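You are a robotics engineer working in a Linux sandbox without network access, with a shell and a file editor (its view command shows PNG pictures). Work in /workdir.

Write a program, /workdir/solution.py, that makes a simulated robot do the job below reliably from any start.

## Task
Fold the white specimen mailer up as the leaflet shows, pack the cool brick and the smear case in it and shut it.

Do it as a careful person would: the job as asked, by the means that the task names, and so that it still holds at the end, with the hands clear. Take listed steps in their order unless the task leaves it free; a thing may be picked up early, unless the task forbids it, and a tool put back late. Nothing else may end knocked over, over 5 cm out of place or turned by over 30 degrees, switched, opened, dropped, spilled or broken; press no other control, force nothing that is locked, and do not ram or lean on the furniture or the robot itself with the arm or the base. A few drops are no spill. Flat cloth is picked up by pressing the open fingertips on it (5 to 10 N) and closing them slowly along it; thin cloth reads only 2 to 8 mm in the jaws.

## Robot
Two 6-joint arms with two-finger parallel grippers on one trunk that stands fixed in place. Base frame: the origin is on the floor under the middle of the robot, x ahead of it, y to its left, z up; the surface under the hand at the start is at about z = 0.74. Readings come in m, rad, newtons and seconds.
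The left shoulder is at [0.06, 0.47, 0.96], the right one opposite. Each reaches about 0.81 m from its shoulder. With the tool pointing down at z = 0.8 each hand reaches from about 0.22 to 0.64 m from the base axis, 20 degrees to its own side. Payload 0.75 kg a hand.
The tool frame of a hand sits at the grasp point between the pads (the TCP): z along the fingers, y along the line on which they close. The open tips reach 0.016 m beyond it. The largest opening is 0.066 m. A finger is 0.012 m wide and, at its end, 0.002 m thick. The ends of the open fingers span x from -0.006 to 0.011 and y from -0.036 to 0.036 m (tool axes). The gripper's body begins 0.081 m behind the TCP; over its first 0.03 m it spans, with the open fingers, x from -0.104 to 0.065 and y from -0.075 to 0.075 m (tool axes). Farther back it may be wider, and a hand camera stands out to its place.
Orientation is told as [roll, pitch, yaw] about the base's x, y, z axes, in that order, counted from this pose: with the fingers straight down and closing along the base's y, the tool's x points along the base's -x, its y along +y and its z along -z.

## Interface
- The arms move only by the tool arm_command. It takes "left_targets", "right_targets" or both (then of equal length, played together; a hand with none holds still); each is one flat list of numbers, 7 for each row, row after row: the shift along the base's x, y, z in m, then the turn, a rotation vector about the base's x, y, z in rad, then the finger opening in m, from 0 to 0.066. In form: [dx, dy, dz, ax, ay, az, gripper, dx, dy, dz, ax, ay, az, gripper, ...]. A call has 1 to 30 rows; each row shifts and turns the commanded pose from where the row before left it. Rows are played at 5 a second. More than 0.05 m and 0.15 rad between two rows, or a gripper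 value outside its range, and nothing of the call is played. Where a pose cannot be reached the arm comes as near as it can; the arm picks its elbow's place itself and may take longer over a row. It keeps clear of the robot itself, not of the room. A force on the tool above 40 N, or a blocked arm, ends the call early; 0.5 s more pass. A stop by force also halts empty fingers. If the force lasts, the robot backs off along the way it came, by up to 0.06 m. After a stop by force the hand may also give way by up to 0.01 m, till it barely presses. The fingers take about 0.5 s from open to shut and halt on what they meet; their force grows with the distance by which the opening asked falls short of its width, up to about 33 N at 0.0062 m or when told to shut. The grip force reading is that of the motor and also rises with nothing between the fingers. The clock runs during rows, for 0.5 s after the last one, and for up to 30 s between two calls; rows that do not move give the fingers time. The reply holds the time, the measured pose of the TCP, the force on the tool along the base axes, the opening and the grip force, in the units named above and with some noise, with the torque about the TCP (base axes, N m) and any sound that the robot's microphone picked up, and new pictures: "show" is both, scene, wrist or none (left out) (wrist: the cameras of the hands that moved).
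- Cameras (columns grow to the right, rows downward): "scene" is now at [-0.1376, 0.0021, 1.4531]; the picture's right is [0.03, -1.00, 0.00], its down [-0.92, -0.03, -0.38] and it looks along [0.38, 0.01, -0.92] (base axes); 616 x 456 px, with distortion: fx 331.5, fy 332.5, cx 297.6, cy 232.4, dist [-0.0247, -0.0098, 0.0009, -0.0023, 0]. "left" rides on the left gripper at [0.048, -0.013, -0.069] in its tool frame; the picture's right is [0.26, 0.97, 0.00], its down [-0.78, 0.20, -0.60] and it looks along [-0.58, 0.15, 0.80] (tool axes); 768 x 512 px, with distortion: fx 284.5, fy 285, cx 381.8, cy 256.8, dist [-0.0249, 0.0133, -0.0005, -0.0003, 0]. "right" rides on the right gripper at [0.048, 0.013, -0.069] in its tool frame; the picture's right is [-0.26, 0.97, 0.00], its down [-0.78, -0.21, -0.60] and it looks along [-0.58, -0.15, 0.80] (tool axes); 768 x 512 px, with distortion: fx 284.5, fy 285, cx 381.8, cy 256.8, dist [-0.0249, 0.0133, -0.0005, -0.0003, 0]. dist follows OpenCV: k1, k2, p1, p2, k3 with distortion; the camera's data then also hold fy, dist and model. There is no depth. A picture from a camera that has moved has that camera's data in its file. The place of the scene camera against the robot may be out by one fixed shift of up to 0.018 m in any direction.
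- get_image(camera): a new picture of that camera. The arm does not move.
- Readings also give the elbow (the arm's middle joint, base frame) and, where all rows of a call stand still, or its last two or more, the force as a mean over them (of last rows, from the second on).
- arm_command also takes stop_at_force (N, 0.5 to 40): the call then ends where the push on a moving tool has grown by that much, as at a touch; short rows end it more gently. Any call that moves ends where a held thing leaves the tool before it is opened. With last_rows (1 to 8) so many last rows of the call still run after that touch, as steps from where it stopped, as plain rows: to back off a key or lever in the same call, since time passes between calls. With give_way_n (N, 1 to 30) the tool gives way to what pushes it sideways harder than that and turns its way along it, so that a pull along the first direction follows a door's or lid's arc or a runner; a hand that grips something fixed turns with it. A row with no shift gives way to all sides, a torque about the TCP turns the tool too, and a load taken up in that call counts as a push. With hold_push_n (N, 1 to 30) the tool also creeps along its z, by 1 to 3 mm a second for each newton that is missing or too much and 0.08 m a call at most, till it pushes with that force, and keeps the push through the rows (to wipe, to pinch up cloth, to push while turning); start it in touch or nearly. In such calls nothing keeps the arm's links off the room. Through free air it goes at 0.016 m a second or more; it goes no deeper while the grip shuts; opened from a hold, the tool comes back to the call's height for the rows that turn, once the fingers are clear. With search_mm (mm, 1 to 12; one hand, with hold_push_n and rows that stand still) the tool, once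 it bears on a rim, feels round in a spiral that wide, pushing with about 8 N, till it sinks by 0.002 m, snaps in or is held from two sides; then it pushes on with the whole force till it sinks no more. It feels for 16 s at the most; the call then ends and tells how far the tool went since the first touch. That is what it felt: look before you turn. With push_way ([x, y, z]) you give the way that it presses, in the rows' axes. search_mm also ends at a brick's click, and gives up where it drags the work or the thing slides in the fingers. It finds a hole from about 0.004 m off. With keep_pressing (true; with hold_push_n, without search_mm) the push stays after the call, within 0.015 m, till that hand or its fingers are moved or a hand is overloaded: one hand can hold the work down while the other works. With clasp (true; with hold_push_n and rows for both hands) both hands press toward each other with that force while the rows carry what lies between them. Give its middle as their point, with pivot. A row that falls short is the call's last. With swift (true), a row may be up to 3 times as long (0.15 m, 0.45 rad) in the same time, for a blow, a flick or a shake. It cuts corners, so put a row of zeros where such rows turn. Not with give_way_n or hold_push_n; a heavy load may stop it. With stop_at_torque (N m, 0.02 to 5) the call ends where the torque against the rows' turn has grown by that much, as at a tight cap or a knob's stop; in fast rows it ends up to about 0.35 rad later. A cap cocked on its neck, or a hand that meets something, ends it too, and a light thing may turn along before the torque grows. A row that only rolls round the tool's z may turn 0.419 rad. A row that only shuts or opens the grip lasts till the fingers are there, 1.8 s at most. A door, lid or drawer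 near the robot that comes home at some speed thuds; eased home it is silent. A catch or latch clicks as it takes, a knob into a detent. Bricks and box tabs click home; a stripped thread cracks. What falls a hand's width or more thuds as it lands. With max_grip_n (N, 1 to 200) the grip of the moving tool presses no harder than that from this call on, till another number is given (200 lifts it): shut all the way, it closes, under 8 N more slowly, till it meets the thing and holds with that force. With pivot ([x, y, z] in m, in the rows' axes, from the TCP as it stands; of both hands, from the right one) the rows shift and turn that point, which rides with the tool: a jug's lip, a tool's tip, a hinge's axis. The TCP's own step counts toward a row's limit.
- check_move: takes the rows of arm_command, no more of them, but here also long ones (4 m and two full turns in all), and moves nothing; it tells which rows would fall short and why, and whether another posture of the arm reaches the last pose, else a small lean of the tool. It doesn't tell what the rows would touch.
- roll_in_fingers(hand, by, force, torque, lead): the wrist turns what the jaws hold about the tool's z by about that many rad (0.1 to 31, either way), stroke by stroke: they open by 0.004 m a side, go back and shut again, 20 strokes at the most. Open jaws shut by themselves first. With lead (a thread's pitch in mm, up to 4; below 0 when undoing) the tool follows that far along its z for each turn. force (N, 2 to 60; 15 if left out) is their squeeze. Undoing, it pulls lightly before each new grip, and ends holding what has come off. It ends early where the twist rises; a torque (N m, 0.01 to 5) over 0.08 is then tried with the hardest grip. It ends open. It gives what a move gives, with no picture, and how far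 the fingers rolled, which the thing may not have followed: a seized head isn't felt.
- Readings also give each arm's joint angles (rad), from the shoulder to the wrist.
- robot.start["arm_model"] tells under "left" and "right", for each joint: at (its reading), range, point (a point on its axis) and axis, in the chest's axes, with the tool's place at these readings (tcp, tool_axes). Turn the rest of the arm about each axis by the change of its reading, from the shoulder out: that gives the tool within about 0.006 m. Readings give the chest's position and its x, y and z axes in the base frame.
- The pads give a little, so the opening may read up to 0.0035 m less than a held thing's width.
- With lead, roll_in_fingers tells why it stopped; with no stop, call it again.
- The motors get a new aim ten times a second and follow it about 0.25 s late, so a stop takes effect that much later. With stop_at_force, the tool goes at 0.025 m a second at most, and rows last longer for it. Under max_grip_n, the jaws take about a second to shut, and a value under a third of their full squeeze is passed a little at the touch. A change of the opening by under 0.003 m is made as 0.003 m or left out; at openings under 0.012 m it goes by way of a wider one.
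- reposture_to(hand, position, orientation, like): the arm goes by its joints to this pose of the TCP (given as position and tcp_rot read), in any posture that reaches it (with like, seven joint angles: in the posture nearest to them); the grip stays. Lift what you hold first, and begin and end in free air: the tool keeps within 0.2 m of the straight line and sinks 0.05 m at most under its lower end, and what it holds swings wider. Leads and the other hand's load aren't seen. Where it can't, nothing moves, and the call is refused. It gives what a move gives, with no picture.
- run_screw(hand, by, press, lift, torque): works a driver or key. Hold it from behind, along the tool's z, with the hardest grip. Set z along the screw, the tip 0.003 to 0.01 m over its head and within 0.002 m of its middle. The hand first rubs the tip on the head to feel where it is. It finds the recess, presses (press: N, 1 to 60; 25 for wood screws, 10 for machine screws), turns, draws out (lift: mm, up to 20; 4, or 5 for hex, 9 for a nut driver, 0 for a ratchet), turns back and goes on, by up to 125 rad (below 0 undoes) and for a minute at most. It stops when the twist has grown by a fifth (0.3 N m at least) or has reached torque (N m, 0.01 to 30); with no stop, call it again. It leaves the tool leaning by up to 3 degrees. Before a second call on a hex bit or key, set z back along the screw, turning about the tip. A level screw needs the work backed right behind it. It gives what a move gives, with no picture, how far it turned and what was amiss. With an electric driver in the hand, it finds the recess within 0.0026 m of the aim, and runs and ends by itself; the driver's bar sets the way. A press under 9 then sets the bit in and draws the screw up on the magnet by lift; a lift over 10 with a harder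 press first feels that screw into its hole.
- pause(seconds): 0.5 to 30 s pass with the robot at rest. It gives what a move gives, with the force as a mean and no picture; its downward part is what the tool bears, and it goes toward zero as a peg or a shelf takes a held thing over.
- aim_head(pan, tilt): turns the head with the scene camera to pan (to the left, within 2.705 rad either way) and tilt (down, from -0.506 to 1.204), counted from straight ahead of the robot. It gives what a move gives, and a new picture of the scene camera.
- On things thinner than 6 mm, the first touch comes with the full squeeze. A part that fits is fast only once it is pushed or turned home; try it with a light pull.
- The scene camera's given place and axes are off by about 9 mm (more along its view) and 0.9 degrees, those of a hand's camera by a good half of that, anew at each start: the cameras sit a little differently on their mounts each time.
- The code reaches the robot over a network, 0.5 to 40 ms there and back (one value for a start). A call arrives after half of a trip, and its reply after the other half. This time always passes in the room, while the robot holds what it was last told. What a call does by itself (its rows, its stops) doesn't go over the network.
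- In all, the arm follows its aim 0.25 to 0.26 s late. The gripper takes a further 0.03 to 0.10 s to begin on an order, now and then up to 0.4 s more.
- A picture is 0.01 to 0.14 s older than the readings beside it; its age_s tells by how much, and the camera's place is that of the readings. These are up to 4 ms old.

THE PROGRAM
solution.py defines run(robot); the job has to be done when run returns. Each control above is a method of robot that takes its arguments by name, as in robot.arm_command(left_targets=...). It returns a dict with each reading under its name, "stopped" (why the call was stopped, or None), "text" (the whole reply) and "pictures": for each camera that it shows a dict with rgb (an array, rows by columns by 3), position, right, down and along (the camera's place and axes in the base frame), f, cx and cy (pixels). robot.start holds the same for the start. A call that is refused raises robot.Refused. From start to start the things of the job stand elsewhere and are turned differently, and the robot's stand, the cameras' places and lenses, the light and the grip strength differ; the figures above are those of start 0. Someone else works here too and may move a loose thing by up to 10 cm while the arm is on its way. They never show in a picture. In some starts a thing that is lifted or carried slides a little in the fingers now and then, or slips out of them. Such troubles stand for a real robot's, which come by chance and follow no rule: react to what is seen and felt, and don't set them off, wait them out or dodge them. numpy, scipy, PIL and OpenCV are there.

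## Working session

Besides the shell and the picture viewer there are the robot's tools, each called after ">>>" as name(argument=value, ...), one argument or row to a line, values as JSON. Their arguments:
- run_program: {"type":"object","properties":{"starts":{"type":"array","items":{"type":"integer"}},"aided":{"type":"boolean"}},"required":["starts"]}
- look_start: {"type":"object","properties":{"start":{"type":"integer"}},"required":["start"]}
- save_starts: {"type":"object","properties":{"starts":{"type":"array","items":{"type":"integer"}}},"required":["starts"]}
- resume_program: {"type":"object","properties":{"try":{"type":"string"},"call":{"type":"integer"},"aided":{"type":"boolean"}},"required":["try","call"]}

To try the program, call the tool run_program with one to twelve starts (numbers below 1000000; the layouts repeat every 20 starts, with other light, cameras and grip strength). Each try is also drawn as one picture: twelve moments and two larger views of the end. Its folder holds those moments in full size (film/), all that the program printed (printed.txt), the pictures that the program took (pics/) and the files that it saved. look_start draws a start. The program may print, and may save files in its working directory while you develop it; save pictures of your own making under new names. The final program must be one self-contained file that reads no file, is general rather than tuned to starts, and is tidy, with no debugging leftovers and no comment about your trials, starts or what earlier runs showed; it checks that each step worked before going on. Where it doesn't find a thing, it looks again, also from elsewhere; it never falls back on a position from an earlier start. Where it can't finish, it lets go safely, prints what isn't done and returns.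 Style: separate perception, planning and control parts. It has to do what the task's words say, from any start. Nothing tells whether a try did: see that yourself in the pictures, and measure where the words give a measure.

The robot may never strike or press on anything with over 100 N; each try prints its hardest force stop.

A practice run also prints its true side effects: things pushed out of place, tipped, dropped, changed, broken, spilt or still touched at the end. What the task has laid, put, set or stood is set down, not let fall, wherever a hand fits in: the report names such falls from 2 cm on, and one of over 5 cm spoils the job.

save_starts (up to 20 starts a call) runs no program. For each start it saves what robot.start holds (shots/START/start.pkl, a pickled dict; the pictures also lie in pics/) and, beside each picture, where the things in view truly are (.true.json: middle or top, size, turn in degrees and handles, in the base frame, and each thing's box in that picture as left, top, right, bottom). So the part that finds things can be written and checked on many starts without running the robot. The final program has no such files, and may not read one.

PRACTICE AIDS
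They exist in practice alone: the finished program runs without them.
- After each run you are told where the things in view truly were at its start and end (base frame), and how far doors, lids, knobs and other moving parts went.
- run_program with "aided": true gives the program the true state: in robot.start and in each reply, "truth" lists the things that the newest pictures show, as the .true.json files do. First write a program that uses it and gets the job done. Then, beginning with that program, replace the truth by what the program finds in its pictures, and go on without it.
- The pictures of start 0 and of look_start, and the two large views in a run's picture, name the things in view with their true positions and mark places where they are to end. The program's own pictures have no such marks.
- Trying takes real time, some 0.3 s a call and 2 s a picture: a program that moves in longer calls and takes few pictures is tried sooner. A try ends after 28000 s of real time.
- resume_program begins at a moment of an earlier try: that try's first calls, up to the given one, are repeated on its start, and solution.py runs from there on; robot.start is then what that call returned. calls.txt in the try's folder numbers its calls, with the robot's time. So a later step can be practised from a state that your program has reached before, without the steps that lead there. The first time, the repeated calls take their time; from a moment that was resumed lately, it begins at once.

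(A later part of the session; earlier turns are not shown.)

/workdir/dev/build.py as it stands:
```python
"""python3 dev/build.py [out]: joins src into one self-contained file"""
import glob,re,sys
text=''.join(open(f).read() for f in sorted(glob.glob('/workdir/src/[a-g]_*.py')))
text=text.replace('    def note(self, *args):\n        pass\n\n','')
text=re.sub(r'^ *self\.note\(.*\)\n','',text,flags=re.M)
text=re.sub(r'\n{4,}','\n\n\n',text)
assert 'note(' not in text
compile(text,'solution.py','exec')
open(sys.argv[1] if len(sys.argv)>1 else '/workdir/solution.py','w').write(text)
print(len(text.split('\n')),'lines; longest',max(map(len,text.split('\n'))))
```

View /tmp/a.png

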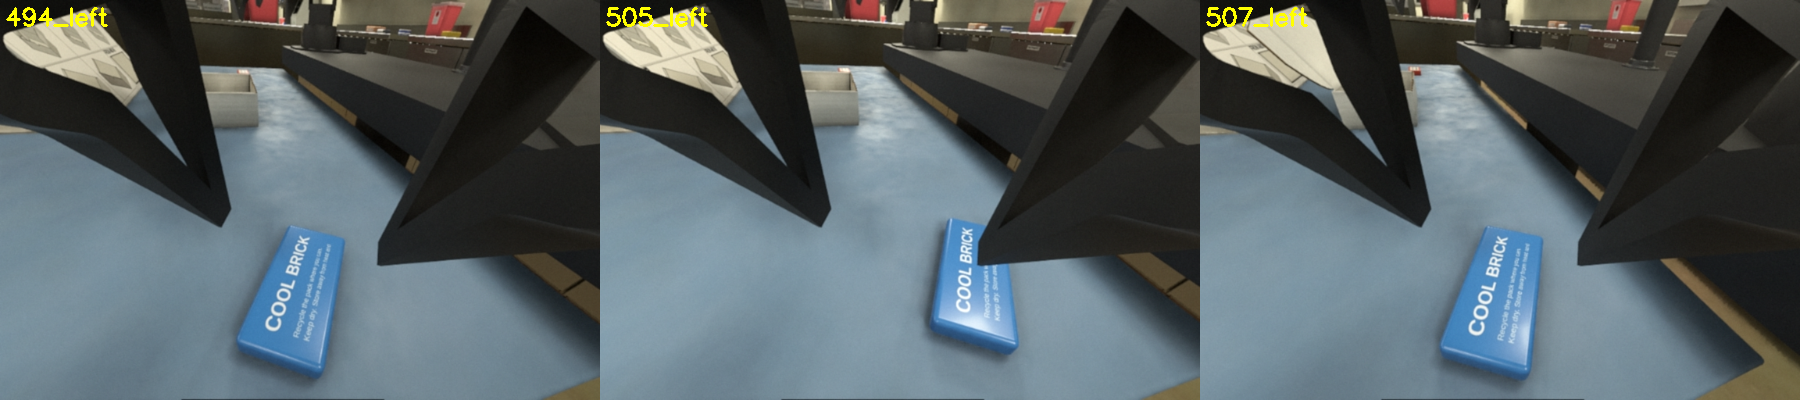

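```bash
cd /workdir; sed -n '75,395p' src/f_fold.py
```

```text
    def crease_back(self):
        """Gets the lid off the table, then bends the back wall up by the lid's right wing.

        The lid is measured while the base is held down: a slightly creased blank can rock over onto its lid.
        """
        self.bring_to(PRYING_PLACE)
        self.hold("left", -8, 10, attitude(-5, 22, 90), force=11)
        for _ in range(6):
            self.stand_back("right")
            self.measure("back", "lid")
            if (panel_poses(self.angles)["right wing"] @ mm(170, -136, 0))[2] > 9 * MM:
                break
            self.pry_lid()
        else:
            raise Setback("the lid stays on the table")
        self.scoop_wing()
        self.lead("right", [wing_pinch(back, 6, twist) for back, twist in ((45, 10), (55, 25), (65, 30), (78, 30))], 6)
        self.angles.update(back=40, lid=6)
        self.wait(8)
        self.lead("right", [wing_pinch(60, 6, 10), wing_pinch(45, 6)], 6)
        self.leave_wing()
        self.lift_off("left")

    def pry_lid(self):
        """Buckles the lid up by pushing on the rim of its right wing, so that the wing stays off the table."""
        R, spot, outward = attitude(8, -22, 70), mm(211, -108, 0), rot_z(-0.34)[:, 0]
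        corner = lowest_corner(R, OPEN, (1, 0, 0))

        def rim(back):
            return panel_poses({"back": back, "lid": min(0.8 * back, 10 + 0.2 * back)})["lid"] @ spot

        beside = placed(spot + 6 * MM * outward, R, corner)
        self.move("right", self.mailer.pose @ beside.shifted(mm(0, 0, 30)), OPEN)
        rise = self.land({"right": self.mailer.pose @ beside}, 3)["right"]

        def follow_rim(knots, step, weight=0):
            self.lead_braced("right", [placed(rim(back) + (0, 0, rise), R, corner) for back, _ in knots], step,
                             [force * unit(mm(56.5, -40, 0) - rim(back)) - (0, 0, weight) for back, force in knots])

        follow_rim([(0, 8)] * 2, 2, 3.5)
        follow_rim([(3, 8), (6, 8), (10, 8), (15, 7), (20, 6), (26, 5), (32, 4), (38, 3)], 6)
        self.note("pried")
        self.wait(4)
        follow_rim([(30, 1), (22, 0), (14, 0)], 8)
        self.slide("right", *(mm((0, 0, 0), (22, -8, 0), (25, -45, 0)) @ self.mailer.pose.R.T))
        self.angles.update(back=10, lid=2)

    def scoop_wing(self):
        """Scoops the raised wing up with the lower finger and pinches it."""
        def tip(v, z):
            return placed(mm(178, v, z), attitude(0, -58, 0), mm(3.5, -33, 16.5))

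        self.move("right", self.mailer.pose @ tip(-175, 25), OPEN)
        self.lead("right", [tip(-165, 9), tip(-150, 4.5)], 5, free=True)
        self.lead("right", [tip(-123, 4.5)], 5)
        scoop = [(5, 12, 5, 17, 25, 66), (12, 15, 8, 20, 15, 66), (20, 18, 10, 25, 8, 66), (26, 18, 10, 30, 0, 26),
                 (32, 16, 8, 30, 0, 8)]
        self.lead("right", [wing_pinch(back, lid, 0, wing, 0, depth, ramp, width * MM)
                            for back, lid, wing, depth, ramp, width in scoop], 5, openings=[row[-1] * MM for row in scoop])
        self.pinch("right")

    def reach_wing(self):
        """Brings the open right hand beside the lid's right wing; gives the pose that has the wing between the jaws."""
        back, lid = self.angles["back"], self.angles["lid"]
        around = wing_pinch(back, lid, ramp=np.interp(back + lid, (45, 65), (25, 0)), opening=0.0)
        self.move("right", self.mailer.pose @ around.shifted(mm(0, -55, 0)), 0.06)
        return around

    def pinch_wing(self, around):
        back, lid = self.angles["back"], self.angles["lid"]
        self.lead("right", [around], 8, free=True)
        self.lead("right", [wing_pinch(max(back, 52), lid, opening=0.0)], 6, openings=[0.012])
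        self.pinch("right")

    def leave_wing(self):
        self.rig.grip({"right": 0.062})
        self.slide("right", *(mm((0, -45, 0), (-30, -70, 40)) @ self.mailer.pose.R.T))

    def hold_flap(self, harder):
        self.hold("left", 0, 175, attitude(0, 28, 90), OPEN, 17 + harder / 2)

    def crease_front(self):
        """Holds the front wall on the table and tips the rest of the mailer up, which creases that wall."""
        self.bring_to(FOLDING_PLACE)
        around = self.reach_wing()
        self.hold("left", -78, -20, attitude(-22, 10, -90))
        self.pinch_wing(around)
        self.lead("right", [wing_pinch(44, 6, twist, front=front)
                            for front, twist in ((10, 5), (20, 5), (35, 10), (45, 10), (53, 12), (63, 12))], 8)
        self.note("tipped")
        self.wait(12)
        self.lead("right", [wing_pinch(44, 6, front=front) for front in (55, 45, 35)], 8)
        self.lift_off("left")
        self.angles["front"] = 38
        self.move("left", rpy_pose((0.30, 0.30, 0.98), 0, 0, -1.2))
        self.lead("right", [wing_pinch(back, 6, front=front) for front, back in ((25, 44), (12, 46), (0, 49))], 8)
        self.angles.update(front=32, back=42)
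        self.leave_wing()

    def press_home(self, hand, pose, push):
        """Presses till the hand has sunk to the pose, since card gives way slowly, and lets the crease take."""
        for harder in np.arange(1.0, 2.3, 0.12):
            self.lead(hand, [pose], 2, [harder * np.array(push)])
            self.wait(1.5)
            if self.trail(hand)[2] < 1.5 * MM:
                break
        self.note("home", harder)
        self.lead(hand, [pose], 2, [0.6 * harder * np.array(push)])
        self.wait(8)

    def fold_back(self, further):
        """Presses the back wall far over with the upright lid."""
        self.bring_to(FOLDING_PLACE)
        around = self.reach_wing()
        self.hold_flap(further)
        self.pinch_wing(around)
        self.lead("right", [wing_pinch(*row) for row in ((70, 6, 5), (100, 6, 16), (120, -2, 28))
                            if row[0] > min(self.angles["back"], 110)], 7)
        self.check_pinch("right")
        self.angles.update({"back": 87, "lid": -29, "left back ear": -26, "right back ear": -26})
        knots = [(127, -17, 20, 12), (134, -35, 10, 9), (141, -50, 5, 7)]
        self.lead("right", [wing_pinch(*row[:3]) for row in knots], 3, [(0, 0, -row[3]) for row in knots])
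        self.press_home("right", wing_pinch(156 + further / 2, -55, 11 + further / 2), (0, 0, -8))
        self.lead("right", [wing_pinch(*row) for row in ((135, -47), (110, -38))], 8)
        self.leave_wing()
        self.lift_off("left")

    def fold_front(self, further):
        """Pushes the front wall far over."""
        self.bring_to(FOLDING_PLACE)
        self.hold_flap(further)
        start = self.angles["front"]
        first = front_push(start, -16, 0.056)
        self.move("right", self.mailer.pose @ first.shifted(mm(-8, 0, 25)), 0.056)
        self.lead("right", [first.shifted(mm(-8, 0, 0)), first.shifted(mm(-2, 0, 0))], 6, free=True)
        knots = [(angle, -18, 0.056, 4, angle) for angle in (36, 50, 65, 80, 95) if angle > start]
        knots += [(110, -22, 0.05, 4, 115), (125, -25, 0.04, 5, 135), (138, -28, 0.035, 8, 152)]
        self.lead("right", [front_push(*row[:3]) for row in knots], 5,
                  [force * rot_y(np.radians(way))[:, 2] for *_, force, way in knots], [row[2] for row in knots])
        self.angles.update({"front": 88, "left front ear": -13, "right front ear": -13})
        self.press_home("right", front_push(150 + further, -28, 0.035), (2.6, 0, -9.7))
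        self.lead("right", [front_push(*row, 0.035) for row in ((125, -25), (110, -22), (95, -20), (75, -20))], 10)
        self.slide("right", mm(0, 0, 40))
        self.lift_off("left")

    def square_walls(self, further):
        """Nudges the walls upright again: folding the ears in leaves them leaning out."""
        self.bring_to(FOLDING_PLACE, 13 * MM, 0.08)
        self.hold_flap(further)
        if self.angles["front"] < 87:
            first = front_push(self.angles["front"] - 5, -12, 0.05)
            self.move("right", self.mailer.pose @ first.shifted(mm(-5, 0, 25)), 0.05)
            self.lead("right", [first.shifted(mm(-5, 0, 0))], 6, free=True)
            self.lead("right", [front_push(93 + further, -12, 0.05)], 3, [(1.5, 0, 0)])
            self.lead("right", [first, first.shifted(mm(0, 0, 30))], 8, free=True)
            self.angles["front"] = 89
        if self.angles["back"] < 87:
            lid = self.angles["lid"]
            self.lead("right", [self.reach_wing()], 8, free=True)
            self.lead("right", [wing_pinch(94 + further, lid + 12, opening=0.06)], 4)
            self.lead("right", [wing_pinch(90, lid, opening=0.0)], 8, free=True)
            self.angles["back"] = 88
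            self.leave_wing()
        self.lift_off("left")

    # ---- ears ----

    # Where the fingertip touches an ear, and rows of: the ear's angle, the hand's lean toward u and outward, its yaw.
    EAR_SWEEPS = {
        "back": ((78, 139), [(-38, 12, 54, 90), (-10, 3, 48, 90), (25, -6, 42, 90), (50, -14, 26, 85), (75, -24, 12, 80),
                             (100, -31, 5, 85), (130, -33, 3, 90), (156, -33, 3, 90)]),
        "front": ((-80, 140), [(-38, 2, 45, 90), (30, 0, 45, 90), (70, 0, 38, 90), (100, 0, 22, 90), (130, 0, 8, 90),
                               (159, 0, 3, 90)]),
    }

    def fold_ears(self, hand, further):
        self.bring_to(FOLDING_PLACE)
        other, s = OTHER[hand], -SIDE[hand]
        self.hold(other, 0, 120 * s, attitude(0, 28 * s, 90 * s), OPEN, 16)
        for wall in ("back", "front"):
            if self.angles[f"{hand} {wall} ear"] < 85:
                self.fold_ear(hand, wall, further)
        self.lift_off(other)

    def fold_ear(self, hand, wall, further):
        """Sweeps an ear far in with a fingertip."""
        s, ear = SIDE[hand], f"{hand} {wall} ear"
        (u, v), knots = self.EAR_SWEEPS[wall]

        def touch(angle, lean_u, lean_v, yaw):
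            return against({**self.angles, wall: 87, ear: angle}, ear, (u, s * v), attitude(lean_u, s * lean_v, -s * yaw))

        deepest, *last = knots[-1]
        path = [touch(*row) for row in between(knots, 3)[:-1] if row[0] > self.angles[ear] - 36]
        self.move(hand, self.mailer.pose @ path[0] @ Pose(mm(0, 0, -40)), 0.0)
        self.lead(hand, path[:1], 8, free=True)
        self.lead(hand, path[1:] + [touch(deepest + further, *last)], 5)
        self.angles[ear] = 90
        self.wait(10)
        self.lead(hand, [touch(135, *last), touch(110, *last), touch(110, *last) @ Pose(mm(0, 0, -50))], 10, free=True)

    # ---- side walls ----

    def hold_base(self, hand):
        self.bring_to(FOLDING_PLACE, 13 * MM, 0.08)
        s = SIDE[hand]
        self.hold(hand, -16, 37 * s, attitude(0, 19 * s, 90 * s))

    def pry_flap(self, hand):
        """Buckles a side flap up by pushing on its end, so that the end stays off the table."""
        s, inner = SIDE[hand], f"{hand} inner"
        out, R = np.array([0, s, 0.0]), attitude(0, 18 * s, 0)

        def rim(outer, rest):
            return under_edge(flap_angles(hand, outer, rest / 2, rest / 2), inner, (0, s * 220.4), R, 0.04, out)

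        def push(outer, rest):
            return 7 * unit(s * mm(0, 98, 0) - rim(outer, rest) @ lowest_corner(R, 0.04, out))

        self.hold_base(OTHER[hand])
        beside = self.mailer.pose @ rim(0, 0).shifted(7 * MM * out)
        self.move(hand, beside.shifted(mm(0, 0, 20)), 0.04)
        level = (0, 0, self.land({hand: beside}, 3)[hand])
        self.lead_braced(hand, [rim(0, 0).shifted(level)] * 3, 2, [(0, -7 * s, -2)])
        arc = ((2, 3), (4, 9), (6, 16), (5, 24), (3, 32), (1, 40), (0, 48))
        self.lead_braced(hand, [rim(*row).shifted(level) for row in arc], 3, [push(*row) for row in arc])
        self.angles.update(flap_angles(hand, 0, 8, 10))
        self.wait(3)
        self.note("pried")
        self.lead_braced(hand, [rim(*arc[-1])] * 2, 6, [(0, 0, 0)])
        self.slide(hand, self.mailer.pose.R @ (0.03 * out))
        self.lift_off(OTHER[hand])

    def raise_flap(self, hand):
        """Slips a finger under the flap's end and lifts the outer wall up against the ears."""
        s, inner = SIDE[hand], f"{hand} inner"
        out, R = np.array([0, s, 0.0]), attitude(0, 42 * s, 0)

        def tip(v, z):
            return placed(mm(0, s * v, z), R, lowest_corner(R, 0.04, out))

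        def touch(*angles):
            return against(flap_angles(hand, *angles), inner, (-5, s * 208), R, 0.04, out)

        self.hold_base(OTHER[hand])
        self.move(hand, self.mailer.pose @ tip(240, 25), 0.04)
        self.lead(hand, [tip(231, 9), tip(228, 4)], 4, free=True)
        self.lead(hand, [tip(205, 4)], 3, [-2 * out])
        self.lead(hand, [touch(*row) for row in ((5, 18, 6), (20, 20, 8), (40, 21, 9), (55, 21, 9), (70, 21, 9), (85, 21, 9),
                                                 (90, 26, 12), (90, 36, 15))], 7)
        self.angles.update(flap_angles(hand, 48, 14, 16))
        self.wait(5)
        self.lead(hand, [touch(*row) for row in ((85, 24, 7), (60, 22, 5), (35, 18, 3))], 12, free=True)
        self.draw_back(hand, 0.03)
        self.lift_off(OTHER[hand])

    def is_rolled(self, hand):
        return self.angles[f"{hand} outer"] > 82 and (self.has_clicked() or self.angles[f"{hand} inner"] > 85)

    def is_latched(self, hand):
        return self.is_rolled(hand) and self.presses > (0 if self.has_clicked() else 2)

    def advance_flap(self, hand):
        """Does what a side flap needs next, by how it is seen to stand."""
        end = panel_poses(self.angles)[f"{hand} inner"] @ (0, SIDE[hand] * INNER_END, 0)
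        if self.is_rolled(hand):
            self.latch_flap(hand)
        elif self.angles[f"{hand} outer"] > 25:
            self.close_side(hand)
        elif end[2] > 7 * MM:
            self.raise_flap(hand)
        else:
            self.pry_flap(hand)

    def close_side(self, hand):
        """Rolls a raised flap in over the ears, which stand too high for that on a wall that leans out."""
        self.presses = 0
        self.rig.sounds.clear()
        if self.angles["left outer"] < 10 and (self.angles["front"] < 85 or self.angles["back"] < 83):
            self.square_walls(0)
            self.inspect(*WALLS)
        self.hold_base(OTHER[hand])
        self.roll_flap(hand)
        self.hook_flap(hand)

    def roll_flap(self, hand):
        """Rolls the inner wall over and down with one finger while the other backs the outer wall.

        On the way the finger presses the wall's narrow top square, which would else lift the tabs off their slots.
        A flap that was rolled before and has sprung back is first stood upright, and its top is pressed twice, and harder.
        Knots hold: the fingertip's v and z, the backing finger's v, the hand's lean, its push down and its push inward.
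        """
        s, outer, inner = SIDE[hand], f"{hand} outer", f"{hand} inner"
        inward = np.array([0, -s, 0.0])

        def touch(*row):
            R = attitude(-18, s * row[3], 0)
            return against(flap_angles(hand, *row[:3]), inner, (-12, s * 208), R, 0.056, inward)

        def astride(v, z, outside, lean=0):
            R = attitude(np.interp(lean, (10, 25), (-18, -10)), s * lean, 0)
            opening = (outside - v) * MM / np.cos(np.radians(lean))
            return placed(mm(-12, s * v, z), R, lowest_corner(R, opening, inward)), opening

        def roll(knots):
            poses, openings = zip(*[astride(*row[:4]) for row in knots])
            self.lead(hand, poses, 2, [push * inward - (0, 0, weight) for *_, weight, push in knots], openings)

        if self.angles[inner] < 40:
            path = [touch(*row) for row in ((35, 18, 3, 15), (60, 24, 8, 15), (88, 25, 9, 15), (90, 38, 15, 15),
                                            (90, 55, 15, 15), (90, 70, 15, 15))]
            self.move(hand, self.mailer.pose @ path[0].shifted(mm(0, 0, 25)), 0.056)
            self.lead(hand, path[:1], 8, free=True)
            self.lead(hand, path[1:], 6)
            self.note("level")
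            presses = [[(80, 61, 100, 60, 3, 5), (80, 56, 100, 60, 10, 5), (80, 54, 103, 60, 16, 4)]]
        else:
            pose, opening = astride(50, 64, 101, 18)
            pose = panel_poses({outer: 90})[outer].inverse() @ pose
            walls = [panel_poses({outer: angle})[outer] for angle in np.linspace(min(self.angles[outer], 80) - 8, 90, 5)]
            self.move(hand, self.mailer.pose @ walls[0] @ pose @ Pose(mm(0, 0, -45)), opening)
```

```bash
cd /workdir; sed -n '1,66p;236,270p' src/d_plan.py; grep -n "inverse(" src/*.py | grep -v "\.inverse()"
```

```text
# ======================================================================================
# Planning
# ======================================================================================

EASY = 0.25     # rad: an arm that stays so far from its limits moves freely


def rpy_pose(position, roll, pitch, yaw):
    return Pose(position, rot_z(yaw) @ rot_y(pitch) @ rot_x(roll) @ FINGERS_DOWN)


def parked(hand):
    return rpy_pose((0.30, 0.40 * SIDE[hand], 1.0), 0, 0, 0)


def attitude(lean_u, lean_v, yaw):
    """Fingers down, turned by `yaw`, with the wrist leaning toward u and v; all in degrees.

    At no yaw the fingers close along v and the camera is on the robot's side.
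    """
    return rot_vec(np.radians([-lean_v, lean_u, 0])) @ rot_z(np.radians(yaw)) @ FINGERS_DOWN


def lowest_corner(R, opening=0.0, outward=None):
    """The lowest corner of the fingertips (tool frame); of one pad only if the way `outward` to it is given."""
    sides = (1, -1) if outward is None else (np.sign(R[:, 1] @ outward),)
    across = opening / 2 + (TIP_THICKNESS if outward is None else 0)
    corners = np.array([(x, s * across, TIP[2]) for x in TIP_EDGES for s in sides])
    return corners[np.argmin(corners @ R[2])]


def placed(point, R, contact=TIP):
    """The tool pose that has `contact` (tool frame) at `point`."""
    return Pose(np.asarray(point, float) - R @ contact, R)


def survey_poses(hand, blank):
    """Hand poses from which the camera sees the blank, in postures that differ in every joint."""
    s = SIDE[hand]
    shift = np.clip(s * blank.p[1], -0.02, 0.12)
    spots = [(0.30, 0.10, 0.93, 0, 0, 0.5), (0.33, 0.08, 0.92, -0.6, 0, 0), (0.30, 0.08, 0.84, -0.15, -0.3, -0.3),
             (0.36, 0.24, 0.87, -0.55, 0, -1.57), (0.33, 0.15, 0.96, 0.1, 0.2, -1.57),
             (0.44, 0.17, 0.90, -0.2, 0.3, -2.1), (0.40, 0.14, 0.92, -0.3, 0, -2.8)]
    return [rpy_pose((x, s * (y + shift), z), s * roll, pitch, s * yaw) for x, y, z, roll, pitch, yaw in spots]


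def watching(hand):
    """A hand's pose, in the mailer's frame, from which its camera sees all of the mailer."""
    s = SIDE[hand]
    return placed(mm(-65, 140 * s, 175), attitude(-8, 32 * s, -30 * s))


def touching(point, R, opening=0.0):
    """The tool pose with the middle of the fingertips over `point` and their lowest corner at its height."""
    pose = placed(point, R)
    return pose.shifted((0, 0, point[2] - (pose @ lowest_corner(R, opening))[2]))


def ease(hand, pose):
    """How far an arm stays from its limits at a pose."""
    q = inverse(hand, pose)
    return -1.0 if q is None else min(joint_margin(q), q[4] - 0.1, q[2] - 0.3)


        key = a.tobytes() + b.tobytes()
        if key not in known:
            known[key] = 0.0
            for q in joint_line(a, b):
                place = forward(hand, q).p
                asked = min([18 * MM] + [gap - 3 * MM + 0.15 * np.linalg.norm(place - p) for p, gap in ends])
                known[key] = min(known[key], room.gap(q, opening) - asked)
                if known[key] < -12 * MM:
                    break
        return known[key]

    aside = inverse(hand, parked(hand))
    routes = [[start, *out, *middle, *back, end] for out in escapes(start) for back in escapes(end) for middle in ([], [aside])]
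    routes.sort(key=lambda route: sum(len(joint_line(a, b)) + 2 for a, b in zip(route, route[1:])))
    best, most = None, -12 * MM
    for route in routes:
        least = 0.0
        for a, b in zip(route, route[1:]):
            least = min(least, spare(a, b))
            if least <= most:
                break
        if least > most:
            best, most = route, least
        if most >= 0:
            break
    if best is None:
        raise Setback(f"no free way for the {hand} hand")
    return [start] + [q for a, b in zip(best, best[1:]) for q in joint_line(a, b)]
src/a_geometry.py:89:    def inverse(self):
src/a_geometry.py:148:def inverse(hand, pose, like=None):
src/a_geometry.py:171:    changed = inverse(hand, change @ forward(hand, q), q)
src/c_control.py:77:        told = inverse(self.hand, self.aim, self.joints)
src/c_control.py:125:            q = inverse(hand, pose, q)
src/d_plan.py:63:    q = inverse(hand, pose)
src/d_plan.py:108:        return reach if reach > 0.13 and room.gap(inverse(room.hand, pose), opening) > 0 else 0
src/d_plan.py:228:        found = [inverse(hand, pose.shifted(shift)) for shift in shifts]
src/d_plan.py:247:    aside = inverse(hand, parked(hand))
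src/e_job.py:112:        end = inverse(hand, pose)
```

```bash
cd /workdir && python3 dev/build.py && cmp solution.py snaps/solution_146.py; wc -l solution.py; python3 -m pyflakes solution.py 2>&1 | head; python3 -c "import solution; print('ok')"; cat /tmp/w.py
```

```text
2509 lines; longest 131
2508 solution.py
python3.13: No module named pyflakes
ok
import sys,glob,cv2,numpy as np
rows=[]
for run in sorted(glob.glob(f'/workdir/runs/{sys.argv[1]}_*')):
    fs=sorted(glob.glob(run+'/pics/*_left.png'))
    t=np.hstack([cv2.imread(f)[30:300,220:520][::-1,::-1] for f in fs[-2:]]).copy()
    cv2.putText(t,run[-3:],(5,25),0,0.8,(0,0,255),2); rows.append(t)
while len(rows)%3: rows.append(rows[0]*0)
cv2.imwrite('/tmp/a.png',np.vstack([np.hstack(rows[i:i+3]) for i in range(0,len(rows),3)]))
```

>>> run_program(
  starts=[802,803,804,805,806,807,808,809,810,811],
)

```text
start 802: the program ran to its end; ended at 1464 s after 609 calls; force stops 0; side effects: none; picture: runs/147_start802/film.png
truly, at the start (base frame, m): white specimen mailer middle [0.336, -0.038, 0.741], turned -115.0 degrees; cool brick middle [0.499, 0.292, 0.748], turned -20.0 degrees; white specimen mailer inside top [0.339, -0.04, 0.743], turned -115.0 degrees; smear case middle [0.372, -0.388, 0.748], turned -65.0 degrees; white specimen mailer left inner wall middle [0.417, 0.135, 0.741], turned to 0.0 degrees (shut 90.0, open 0.0); white specimen mailer left wall top middle [0.403, 0.106, 0.741], turned to 0.0 degrees (shut 90.0, open 0.0); white specimen mailer left outer wall middle [0.389, 0.077, 0.741], turned to -0.0 degrees (shut 90.0, open 0.0); white specimen mailer left front ear middle [0.31, 0.106, 0.741], turned to -0.0 degrees (shut 90.0, open 0.0); white specimen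 mailer right back ear middle [0.361, -0.183, 0.741], turned to 0.0 degrees (shut 90.0, open 0.0); white specimen mailer left back ear middle [0.462, 0.035, 0.741], turned to 0.0 degrees (shut 90.0, open 0.0); white specimen mailer right lid wing middle [0.444, -0.209, 0.741], turned to 0.0 degrees (shut 90.0, open 0.0); white specimen mailer right outer wall middle [0.282, -0.154, 0.741], turned to -0.0 degrees (shut 90.0, open 0.0); white specimen mailer right wall top middle [0.268, -0.183, 0.741], turned to 0.0 degrees (shut 90.0, open 0.0); white specimen mailer right inner wall middle [0.255, -0.212, 0.741], turned to 0.0 degrees (shut 90.0, open 0.0); white specimen mailer back wall middle [0.413, -0.075, 0.741], turned to -0.0 degrees (shut 90.0, open 0.0); white specimen mailer front wall middle [0.258, -0.002, 0.741], turned to 0.0 degrees (shut 90.0, open 0.0)
truly, at the end (base frame, m): white specimen mailer middle [0.398, -0.005, 0.741], turned -91.0 degrees; white specimen mailer right wall top middle [0.396, -0.101, 0.799], turned to 91.8 degrees (shut 90.0, open 0.0); white specimen mailer left wall top middle [0.4, 0.09, 0.799], turned to 92.5 degrees (shut 90.0, open 0.0); white specimen mailer right outer wall middle [0.396, -0.104, 0.771], turned to 89.5 degrees (shut 90.0, open 0.0); white specimen mailer left front ear middle [0.368, 0.09, 0.77], turned to 89.5 degrees (shut 90.0, open 0.0); white specimen mailer right inner wall middle [0.396, -0.097, 0.771], turned to 87.5 degrees (shut 90.0, open 0.0); white specimen mailer right lid wing middle [0.396, -0.093, 0.776], turned to 89.1 degrees (shut 90.0, open 0.0); white specimen mailer left outer wall middle [0.4, 0.093, 0.771], turned to 89.5 degrees (shut 90.0, open 0.0); white specimen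 mailer left inner wall middle [0.4, 0.086, 0.771], turned to 86.7 degrees (shut 90.0, open 0.0); white specimen mailer left lid wing middle [0.4, 0.081, 0.776], turned to 92.6 degrees (shut 90.0, open 0.0)
truly, parts that move: white specimen mailer left inner wall turns from 90 (shut) to 0 (open) degrees: 0 at the start, 0 to 99.3 on the way, 86.7 at the end; white specimen mailer left wall top turns from 90 (shut) to 0 (open) degrees: 0 at the start, -0.4 to 100.3 on the way, 92.5 at the end; white specimen mailer left outer wall turns from 90 (shut) to 0 (open) degrees: -0 at the start, -2.8 to 90.5 on the way, 89.5 at the end; white specimen mailer left front ear turns from 90 (shut) to 0 (open) degrees: -0 at the start, -27.7 to 152.1 on the way, 89.5 at the end; white specimen mailer right back ear turns from 90 (shut) to 0 (open) degrees: 0 at the start, -61.4 to 154.7 on the way, 89.5 at the end; white specimen mailer left back ear turns from 90 (shut) to 0 (open) degrees: 0 at the start, -61.4 to 153.8 on the way, 89.5 at the end; white specimen mailer right lid wing turns from 90 (shut) to 0 (open) degrees: 0 at the start, -4.4 to 157.1 on the way, 89.1 at the end; white specimen mailer right outer wall turns from 90 (shut) to 0 (open) degrees: -0 at the start, -0 to 90.5 on the way, 89.5 at the end
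The mailer is folded, packed and shut.

start 803: the program ran to its end; ended at 1412 s after 597 calls; force stops 0; side effects: none; picture: runs/147_start803/film.png
truly, at the start (base frame, m): white specimen mailer middle [0.325, -0.107, 0.741], turned -93.0 degrees; cool brick middle [0.267, 0.186, 0.748], turned -101.0 degrees; white specimen mailer inside top [0.329, -0.107, 0.743], turned -93.0 degrees; smear case middle [0.313, -0.568, 0.748], turned 140.0 degrees; white specimen mailer left outer wall middle [0.333, 0.02, 0.741], turned to -0.0 degrees (shut 90.0, open 0.0); white specimen mailer left wall top middle [0.335, 0.052, 0.741], turned to 0.0 degrees (shut 90.0, open 0.0); white specimen mailer right inner wall middle [0.313, -0.299, 0.741], turned to 0.0 degrees (shut 90.0, open 0.0); white specimen mailer left back ear middle [0.416, 0.007, 0.741], turned to 0.0 degrees (shut 90.0, open 0.0); white specimen mailer left inner wall middle [0.337, 0.084, 0.741], turned to 0.0 degrees (shut 90.0, open 0.0); white specimen mailer right wall top middle [0.315, -0.267, 0.741], turned to 0.0 degrees (shut 90.0, open 0.0); white specimen mailer left front ear middle [0.248, 0.017, 0.741], turned to -0.0 degrees (shut 90.0, open 0.0); white specimen mailer right outer wall middle [0.317, -0.235, 0.741], turned to -0.0 degrees (shut 90.0, open 0.0); white specimen mailer back wall middle [0.411, -0.112, 0.741], turned to -0.0 degrees (shut 90.0, open 0.0); white specimen mailer right front ear middle [0.234, -0.222, 0.741], turned to -0.0 degrees (shut 90.0, open 0.0); white specimen mailer right back ear middle [0.402, -0.232, 0.741], turned to 0.0 degrees (shut 90.0, open 0.0); white specimen mailer left lid wing middle [0.502, -0.01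, 0.741], turned to 0.0 degrees (shut 90.0, open 0.0)
truly, at the end (base frame, m): white specimen mailer middle [0.399, -0.008, 0.741], turned -90.0 degrees; white specimen mailer right wall top middle [0.398, -0.103, 0.799], turned to 91.8 degrees (shut 90.0, open 0.0); white specimen mailer left wall top middle [0.399, 0.087, 0.799], turned to 92.1 degrees (shut 90.0, open 0.0); white specimen mailer left front ear middle [0.367, 0.087, 0.77], turned to 89.5 degrees (shut 90.0, open 0.0); white specimen mailer right outer wall middle [0.398, -0.107, 0.771], turned to 89.5 degrees (shut 90.0, open 0.0); white specimen mailer left outer wall middle [0.399, 0.09, 0.771], turned to 89.5 degrees (shut 90.0, open 0.0); white specimen mailer right inner wall middle [0.398, -0.1, 0.771], turned to 87.5 degrees (shut 90.0, open 0.0); white specimen mailer right lid wing middle [0.399, -0.094, 0.776], turned to 92.6 degrees (shut 90.0, open 0.0); white specimen mailer left inner wall middle [0.399, 0.083, 0.771], turned to 87.2 degrees (shut 90.0, open 0.0); white specimen mailer left lid wing middle [0.4, 0.078, 0.776], turned to 92.3 degrees (shut 90.0, open 0.0)
truly, parts that move: white specimen mailer left outer wall turns from 90 (shut) to 0 (open) degrees: -0 at the start, -2.6 to 90.5 on the way, 89.5 at the end; white specimen mailer left wall top turns from 90 (shut) to 0 (open) degrees: 0 at the start, -0.4 to 100.4 on the way, 92.1 at the end; white specimen mailer right inner wall turns from 90 (shut) to 0 (open) degrees: 0 at the start, -0.9 to 109.9 on the way, 87.5 at the end; white specimen mailer left back ear turns from 90 (shut) to 0 (open) degrees: 0 at the start, -54.6 to 154.1 on the way, 89.5 at the end; white specimen mailer left inner wall turns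 from 90 (shut) to 0 (open) degrees: 0 at the start, 0 to 100.7 on the way, 87.2 at the end; white specimen mailer right wall top turns from 90 (shut) to 0 (open) degrees: 0 at the start, 0 to 100.2 on the way, 91.8 at the end; white specimen mailer left front ear turns from 90 (shut) to 0 (open) degrees: -0 at the start, -27.8 to 152.1 on the way, 89.5 at the end; white specimen mailer right outer wall turns from 90 (shut) to 0 (open) degrees: -0 at the start, -0 to 90.5 on the way, 89.5 at the end
The mailer is folded, packed and shut.

start 804: the program ran to its end; ended at 1414 s after 586 calls; force stops 0; side effects: none; picture: runs/147_start804/film.png
truly, at the start (base frame, m): white specimen mailer middle [0.327, 0.024, 0.741], turned -105.0 degrees; cool brick middle [0.434, 0.419, 0.748], turned -84.0 degrees; white specimen mailer inside top [0.33, 0.023, 0.743], turned -105.0 degrees; smear case middle [0.369, -0.388, 0.748], turned 101.0 degrees; white specimen mailer left front ear middle [0.277, 0.162, 0.741], turned to -0.0 degrees (shut 90.0, open 0.0); white specimen mailer left outer wall middle [0.361, 0.147, 0.741], turned to -0.0 degrees (shut 90.0, open 0.0); white specimen mailer left wall top middle [0.369, 0.178, 0.741], turned to 0.0 degrees (shut 90.0, open 0.0); white specimen mailer left inner wall middle [0.378, 0.209, 0.741], turned to 0.0 degrees (shut 90.0, open 0.0); white specimen mailer left back ear middle [0.44, 0.117, 0.741], turned to 0.0 degrees (shut 90.0, open 0.0); white specimen mailer front wall middle [0.244, 0.047, 0.741], turned to 0.0 degrees (shut 90.0, open 0.0); white specimen mailer right outer wall middle [0.293, -0.099, 0.741], turned to -0.0 degrees (shut 90.0, open 0.0); white specimen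 mailer right wall top middle [0.284, -0.13, 0.741], turned to 0.0 degrees (shut 90.0, open 0.0); white specimen mailer right front ear middle [0.213, -0.069, 0.741], turned to -0.0 degrees (shut 90.0, open 0.0); white specimen mailer right inner wall middle [0.275, -0.16, 0.741], turned to 0.0 degrees (shut 90.0, open 0.0); white specimen mailer right back ear middle [0.376, -0.114, 0.741], turned to 0.0 degrees (shut 90.0, open 0.0); white specimen mailer back wall middle [0.409, 0.001, 0.741], turned to -0.0 degrees (shut 90.0, open 0.0)
truly, at the end (base frame, m): white specimen mailer middle [0.397, -0.007, 0.741], turned -91.0 degrees; white specimen mailer right wall top middle [0.395, -0.103, 0.799], turned to 91.9 degrees (shut 90.0, open 0.0); white specimen mailer left wall top middle [0.398, 0.088, 0.799], turned to 92.6 degrees (shut 90.0, open 0.0); white specimen mailer right outer wall middle [0.395, -0.106, 0.771], turned to 89.5 degrees (shut 90.0, open 0.0); white specimen mailer left front ear middle [0.366, 0.088, 0.77], turned to 89.5 degrees (shut 90.0, open 0.0); white specimen mailer right inner wall middle [0.395, -0.099, 0.771], turned to 87.4 degrees (shut 90.0, open 0.0); white specimen mailer right lid wing middle [0.396, -0.093, 0.776], turned to 93.5 degrees (shut 90.0, open 0.0); white specimen mailer left outer wall middle [0.398, 0.091, 0.771], turned to 89.5 degrees (shut 90.0, open 0.0); white specimen mailer left inner wall middle [0.398, 0.084, 0.771], turned to 86.7 degrees (shut 90.0, open 0.0); white specimen mailer left lid wing middle [0.398, 0.079, 0.776], turned to 92.3 degrees (shut 90.0, open 0.0)
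truly, parts that move: white specimen mailer left front ear turns from 90 (shut) to 0 (open) degrees: -0 at the start, -27.4 to 151.9 on the way, 89.5 at the end; white specimen mailer left outer wall turns from 90 (shut) to 0 (open) degrees: -0 at the start, -2.9 to 90.5 on the way, 89.5 at the end; white specimen mailer left wall top turns from 90 (shut) to 0 (open) degrees: 0 at the start, -0.4 to 100.5 on the way, 92.6 at the end; white specimen mailer left inner wall turns from 90 (shut) to 0 (open) degrees: 0 at the start, 0 to 107.4 on the way, 86.7 at the end; white specimen mailer left back ear turns from 90 (shut) to 0 (open) degrees: 0 at the start, -53.2 to 153.4 on the way, 89.5 at the end; white specimen mailer front wall turns from 90 (shut) to 0 (open) degrees: 0 at the start, 0 to 148.2 on the way, 89.2 at the end; white specimen mailer right outer wall turns from 90 (shut) to 0 (open) degrees: -0 at the start, -0 to 90.5 on the way, 89.5 at the end; white specimen mailer right wall top turns from 90 (shut) to 0 (open) degrees: 0 at the start, 0 to 100.2 on the way, 91.9 at the end
The mailer is folded, packed and shut.

start 805: the program ran to its end; ended at 1498 s after 633 calls; force stops 0; side effects: none; picture: runs/147_start805/film.png
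truly, at the start (base frame, m): white specimen mailer middle [0.326, -0.029, 0.741], turned -74.0 degrees; cool brick middle [0.347, 0.247, 0.748], turned -126.0 degrees; white specimen mailer inside top [0.33, -0.028, 0.743], turned -74.0 degrees; smear case middle [0.437, -0.31, 0.748], turned 123.0 degrees; white specimen mailer right outer wall middle [0.361, -0.152, 0.741], turned to -0.0 degrees (shut 90.0, open 0.0); white specimen mailer right wall top middle [0.37, -0.183, 0.741], turned to 0.0 degrees (shut 90.0, open 0.0); white specimen mailer right inner wall middle [0.379, -0.213, 0.741], turned to 0.0 degrees (shut 90.0, open 0.0); white specimen mailer right back ear middle [0.44, -0.121, 0.741], turned to 0.0 degrees (shut 90.0, open 0.0); white specimen mailer right front ear middle [0.278, -0.168, 0.741], turned to -0.0 degrees (shut 90.0, open 0.0); white specimen mailer left back ear middle [0.373, 0.109, 0.741], turned to 0.0 degrees (shut 90.0, open 0.0); white specimen mailer left lid wing middle [0.459, 0.122, 0.741], turned to 0.0 degrees (shut 90.0, open 0.0); white specimen mailer left inner wall middle [0.272, 0.155, 0.741], turned to 0.0 degrees (shut 90.0, open 0.0); white specimen mailer left wall top middle [0.281, 0.124, 0.741], turned to 0.0 degrees (shut 90.0, open 0.0); white specimen mailer left outer wall middle [0.29, 0.093, 0.741], turned to -0.0 degrees (shut 90.0, open 0.0); white specimen mailer back wall middle [0.408, -0.005, 0.741], turned to -0.0 degrees (shut 90.0, open 0.0); white specimen mailer right lid wing middle [0.52, -0.085, 0.741], turned to 0.0 degrees (shut 90.0, open 0.0)
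truly, at the end (base frame, m): white specimen mailer middle [0.398, -0.003, 0.741], turned -90.0 degrees; white specimen mailer right wall top middle [0.398, -0.098, 0.799], turned to 91.6 degrees (shut 90.0, open 0.0); white specimen mailer left wall top middle [0.397, 0.092, 0.799], turned to 93.0 degrees (shut 90.0, open 0.0); white specimen mailer left front ear middle [0.365, 0.092, 0.77], turned to 89.5 degrees (shut 90.0, open 0.0); white specimen mailer right outer wall middle [0.398, -0.102, 0.771], turned to 89.5 degrees (shut 90.0, open 0.0); white specimen mailer left outer wall middle [0.397, 0.096, 0.771], turned to 89.5 degrees (shut 90.0, open 0.0); white specimen mailer right inner wall middle [0.398, -0.094, 0.771], turned to 87.7 degrees (shut 90.0, open 0.0); white specimen mailer right lid wing middle [0.399, -0.089, 0.776], turned to 92.3 degrees (shut 90.0, open 0.0); white specimen mailer left inner wall middle [0.398, 0.088, 0.771], turned to 86.3 degrees (shut 90.0, open 0.0); white specimen mailer left lid wing middle [0.398, 0.083, 0.776], turned to 92.2 degrees (shut 90.0, open 0.0)
truly, parts that move: white specimen mailer right outer wall turns from 90 (shut) to 0 (open) degrees: -0 at the start, -0 to 90.5 on the way, 89.5 at the end; white specimen mailer right wall top turns from 90 (shut) to 0 (open) degrees: 0 at the start, 0 to 98.9 on the way, 91.6 at the end; white specimen mailer right inner wall turns from 90 (shut) to 0 (open) degrees: 0 at the start, 0 to 109 on the way, 87.7 at the end; white specimen mailer right back ear turns from 90 (shut) to 0 (open) degrees: 0 at the start, -67.3 to 152.9 on the way, 89.5 at the end; white specimen mailer right front ear turns from 90 (shut) to 0 (open) degrees: -0 at the start, -27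 to 151.5 on the way, 89.5 at the end; white specimen mailer left back ear turns from 90 (shut) to 0 (open) degrees: 0 at the start, -67.3 to 154.5 on the way, 89.5 at the end; white specimen mailer left lid wing turns from 90 (shut) to 0 (open) degrees: 0 at the start, -0.1 to 156.4 on the way, 92.2 at the end; white specimen mailer left inner wall turns from 90 (shut) to 0 (open) degrees: 0 at the start, 0 to 99.2 on the way, 86.3 at the end
The mailer is folded, packed and shut.

start 806: the program ran to its end; ended at 1443 s after 605 calls; force stops 0; side effects: none; picture: runs/147_start806/film.png
truly, at the start (base frame, m): white specimen mailer middle [0.35, 0.063, 0.741], turned -106.0 degrees; cool brick middle [0.366, 0.44, 0.748], turned -18.0 degrees; white specimen mailer inside top [0.354, 0.062, 0.743], turned -106.0 degrees; smear case middle [0.342, -0.222, 0.748], turned 19.0 degrees; white specimen mailer left inner wall middle [0.402, 0.248, 0.741], turned to 0.0 degrees (shut 90.0, open 0.0); white specimen mailer left wall top middle [0.394, 0.217, 0.741], turned to 0.0 degrees (shut 90.0, open 0.0); white specimen mailer left outer wall middle [0.385, 0.186, 0.741], turned to -0.0 degrees (shut 90.0, open 0.0); white specimen mailer left front ear middle [0.302, 0.201, 0.741], turned to -0.0 degrees (shut 90.0, open 0.0); white specimen mailer right outer wall middle [0.315, -0.06, 0.741], turned to -0.0 degrees (shut 90.0, open 0.0); white specimen mailer right wall top middle [0.307, -0.091, 0.741], turned to 0.0 degrees (shut 90.0, open 0.0); white specimen mailer right front ear middle [0.237, -0.029, 0.741], turned to -0.0 degrees (shut 90.0, open 0.0); white specimen mailer right inner wall middle [0.298, -0.121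, 0.741], turned to 0.0 degrees (shut 90.0, open 0.0); white specimen mailer left back ear middle [0.464, 0.155, 0.741], turned to 0.0 degrees (shut 90.0, open 0.0); white specimen mailer right back ear middle [0.399, -0.075, 0.741], turned to 0.0 degrees (shut 90.0, open 0.0); white specimen mailer front wall middle [0.268, 0.086, 0.741], turned to 0.0 degrees (shut 90.0, open 0.0); white specimen mailer back wall middle [0.433, 0.04, 0.741], turned to -0.0 degrees (shut 90.0, open 0.0)
truly, at the end (base frame, m): white specimen mailer middle [0.391, 0.001, 0.741], turned -90.0 degrees; white specimen mailer right wall top middle [0.391, -0.094, 0.799], turned to 92.5 degrees (shut 90.0, open 0.0); white specimen mailer left wall top middle [0.391, 0.097, 0.799], turned to 91.4 degrees (shut 90.0, open 0.0); white specimen mailer right outer wall middle [0.391, -0.097, 0.771], turned to 89.5 degrees (shut 90.0, open 0.0); white specimen mailer left front ear middle [0.359, 0.097, 0.769], turned to 89.5 degrees (shut 90.0, open 0.0); white specimen mailer left outer wall middle [0.391, 0.1, 0.771], turned to 89.5 degrees (shut 90.0, open 0.0); white specimen mailer right inner wall middle [0.391, -0.09, 0.771], turned to 86.8 degrees (shut 90.0, open 0.0); white specimen mailer right lid wing middle [0.391, -0.085, 0.776], turned to 90.8 degrees (shut 90.0, open 0.0); white specimen mailer left inner wall middle [0.391, 0.093, 0.771], turned to 87.9 degrees (shut 90.0, open 0.0); white specimen mailer left lid wing middle [0.391, 0.087, 0.776], turned to 93.8 degrees (shut 90.0, open 0.0)
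truly, parts that move: white specimen mailer left inner wall turns from 90 (shut) to 0 (open) degrees: 0 at the start, 0 to 106.3 on the way, 87.9 at the end; white specimen mailer left wall top turns from 90 (shut) to 0 (open) degrees: 0 at the start, -0.4 to 100.3 on the way, 91.4 at the end; white specimen mailer left outer wall turns from 90 (shut) to 0 (open) degrees: -0 at the start, -2.3 to 90.5 on the way, 89.5 at the end; white specimen mailer left front ear turns from 90 (shut) to 0 (open) degrees: -0 at the start, -27.1 to 151.4 on the way, 89.5 at the end; white specimen mailer right outer wall turns from 90 (shut) to 0 (open) degrees: -0 at the start, -0 to 90.5 on the way, 89.5 at the end; white specimen mailer right wall top turns from 90 (shut) to 0 (open) degrees: 0 at the start, 0 to 100.2 on the way, 92.5 at the end; white specimen mailer right front ear turns from 90 (shut) to 0 (open) degrees: -0 at the start, -27.1 to 152.6 on the way, 89.5 at the end; white specimen mailer right inner wall turns from 90 (shut) to 0 (open) degrees: 0 at the start, -0.1 to 109 on the way, 86.8 at the end
The mailer is folded, packed and shut.

start 807: the program ran to its end; ended at 1446 s after 614 calls; force stops 0; side effects: none; picture: runs/147_start807/film.png
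truly, at the start (base frame, m): white specimen mailer middle [0.318, -0.129, 0.741], turned -88.0 degrees; cool brick middle [0.271, 0.16, 0.748], turned 122.0 degrees; white specimen mailer inside top [0.322, -0.129, 0.743], turned -88.0 degrees; smear case middle [0.465, -0.397, 0.748], turned 137.0 degrees; white specimen mailer left wall top middle [0.313, 0.03, 0.741], turned to 0.0 degrees (shut 90.0, open 0.0); white specimen mailer left inner wall middle [0.312, 0.062, 0.741], turned to 0.0 degrees (shut 90.0, open 0.0); white specimen mailer left outer wall middle [0.314, -0.002, 0.741], turned to -0.0 degrees (shut 90.0, open 0.0); white specimen mailer left back ear middle [0.398, -0.007, 0.741], turned to 0.0 degrees (shut 90.0, open 0.0); white specimen mailer left front ear middle [0.23, -0.012, 0.741], turned to -0.0 degrees (shut 90.0, open 0.0); white specimen mailer left lid wing middle [0.485, -0.016, 0.741], turned to 0.0 degrees (shut 90.0, open 0.0); white specimen mailer back wall middle [0.403, -0.127, 0.741], turned to -0.0 degrees (shut 90.0, open 0.0); white specimen mailer right inner wall middle [0.323, -0.321, 0.741], turned to 0.0 degrees (shut 90.0, open 0.0); white specimen mailer front wall middle [0.232, -0.132, 0.741], turned to 0.0 degrees (shut 90.0, open 0.0); white specimen mailer lid middle [0.487, -0.124, 0.741], turned to -0.0 degrees (shut 90.0, open 0.0); white specimen mailer right wall top middle [0.322, -0.289, 0.741], turned to 0.0 degrees (shut 90.0, open 0.0); white specimen mailer right back ear middle [0.405, -0.247, 0.741], turned to 0.0 degrees (shut 90.0, open 0.0)
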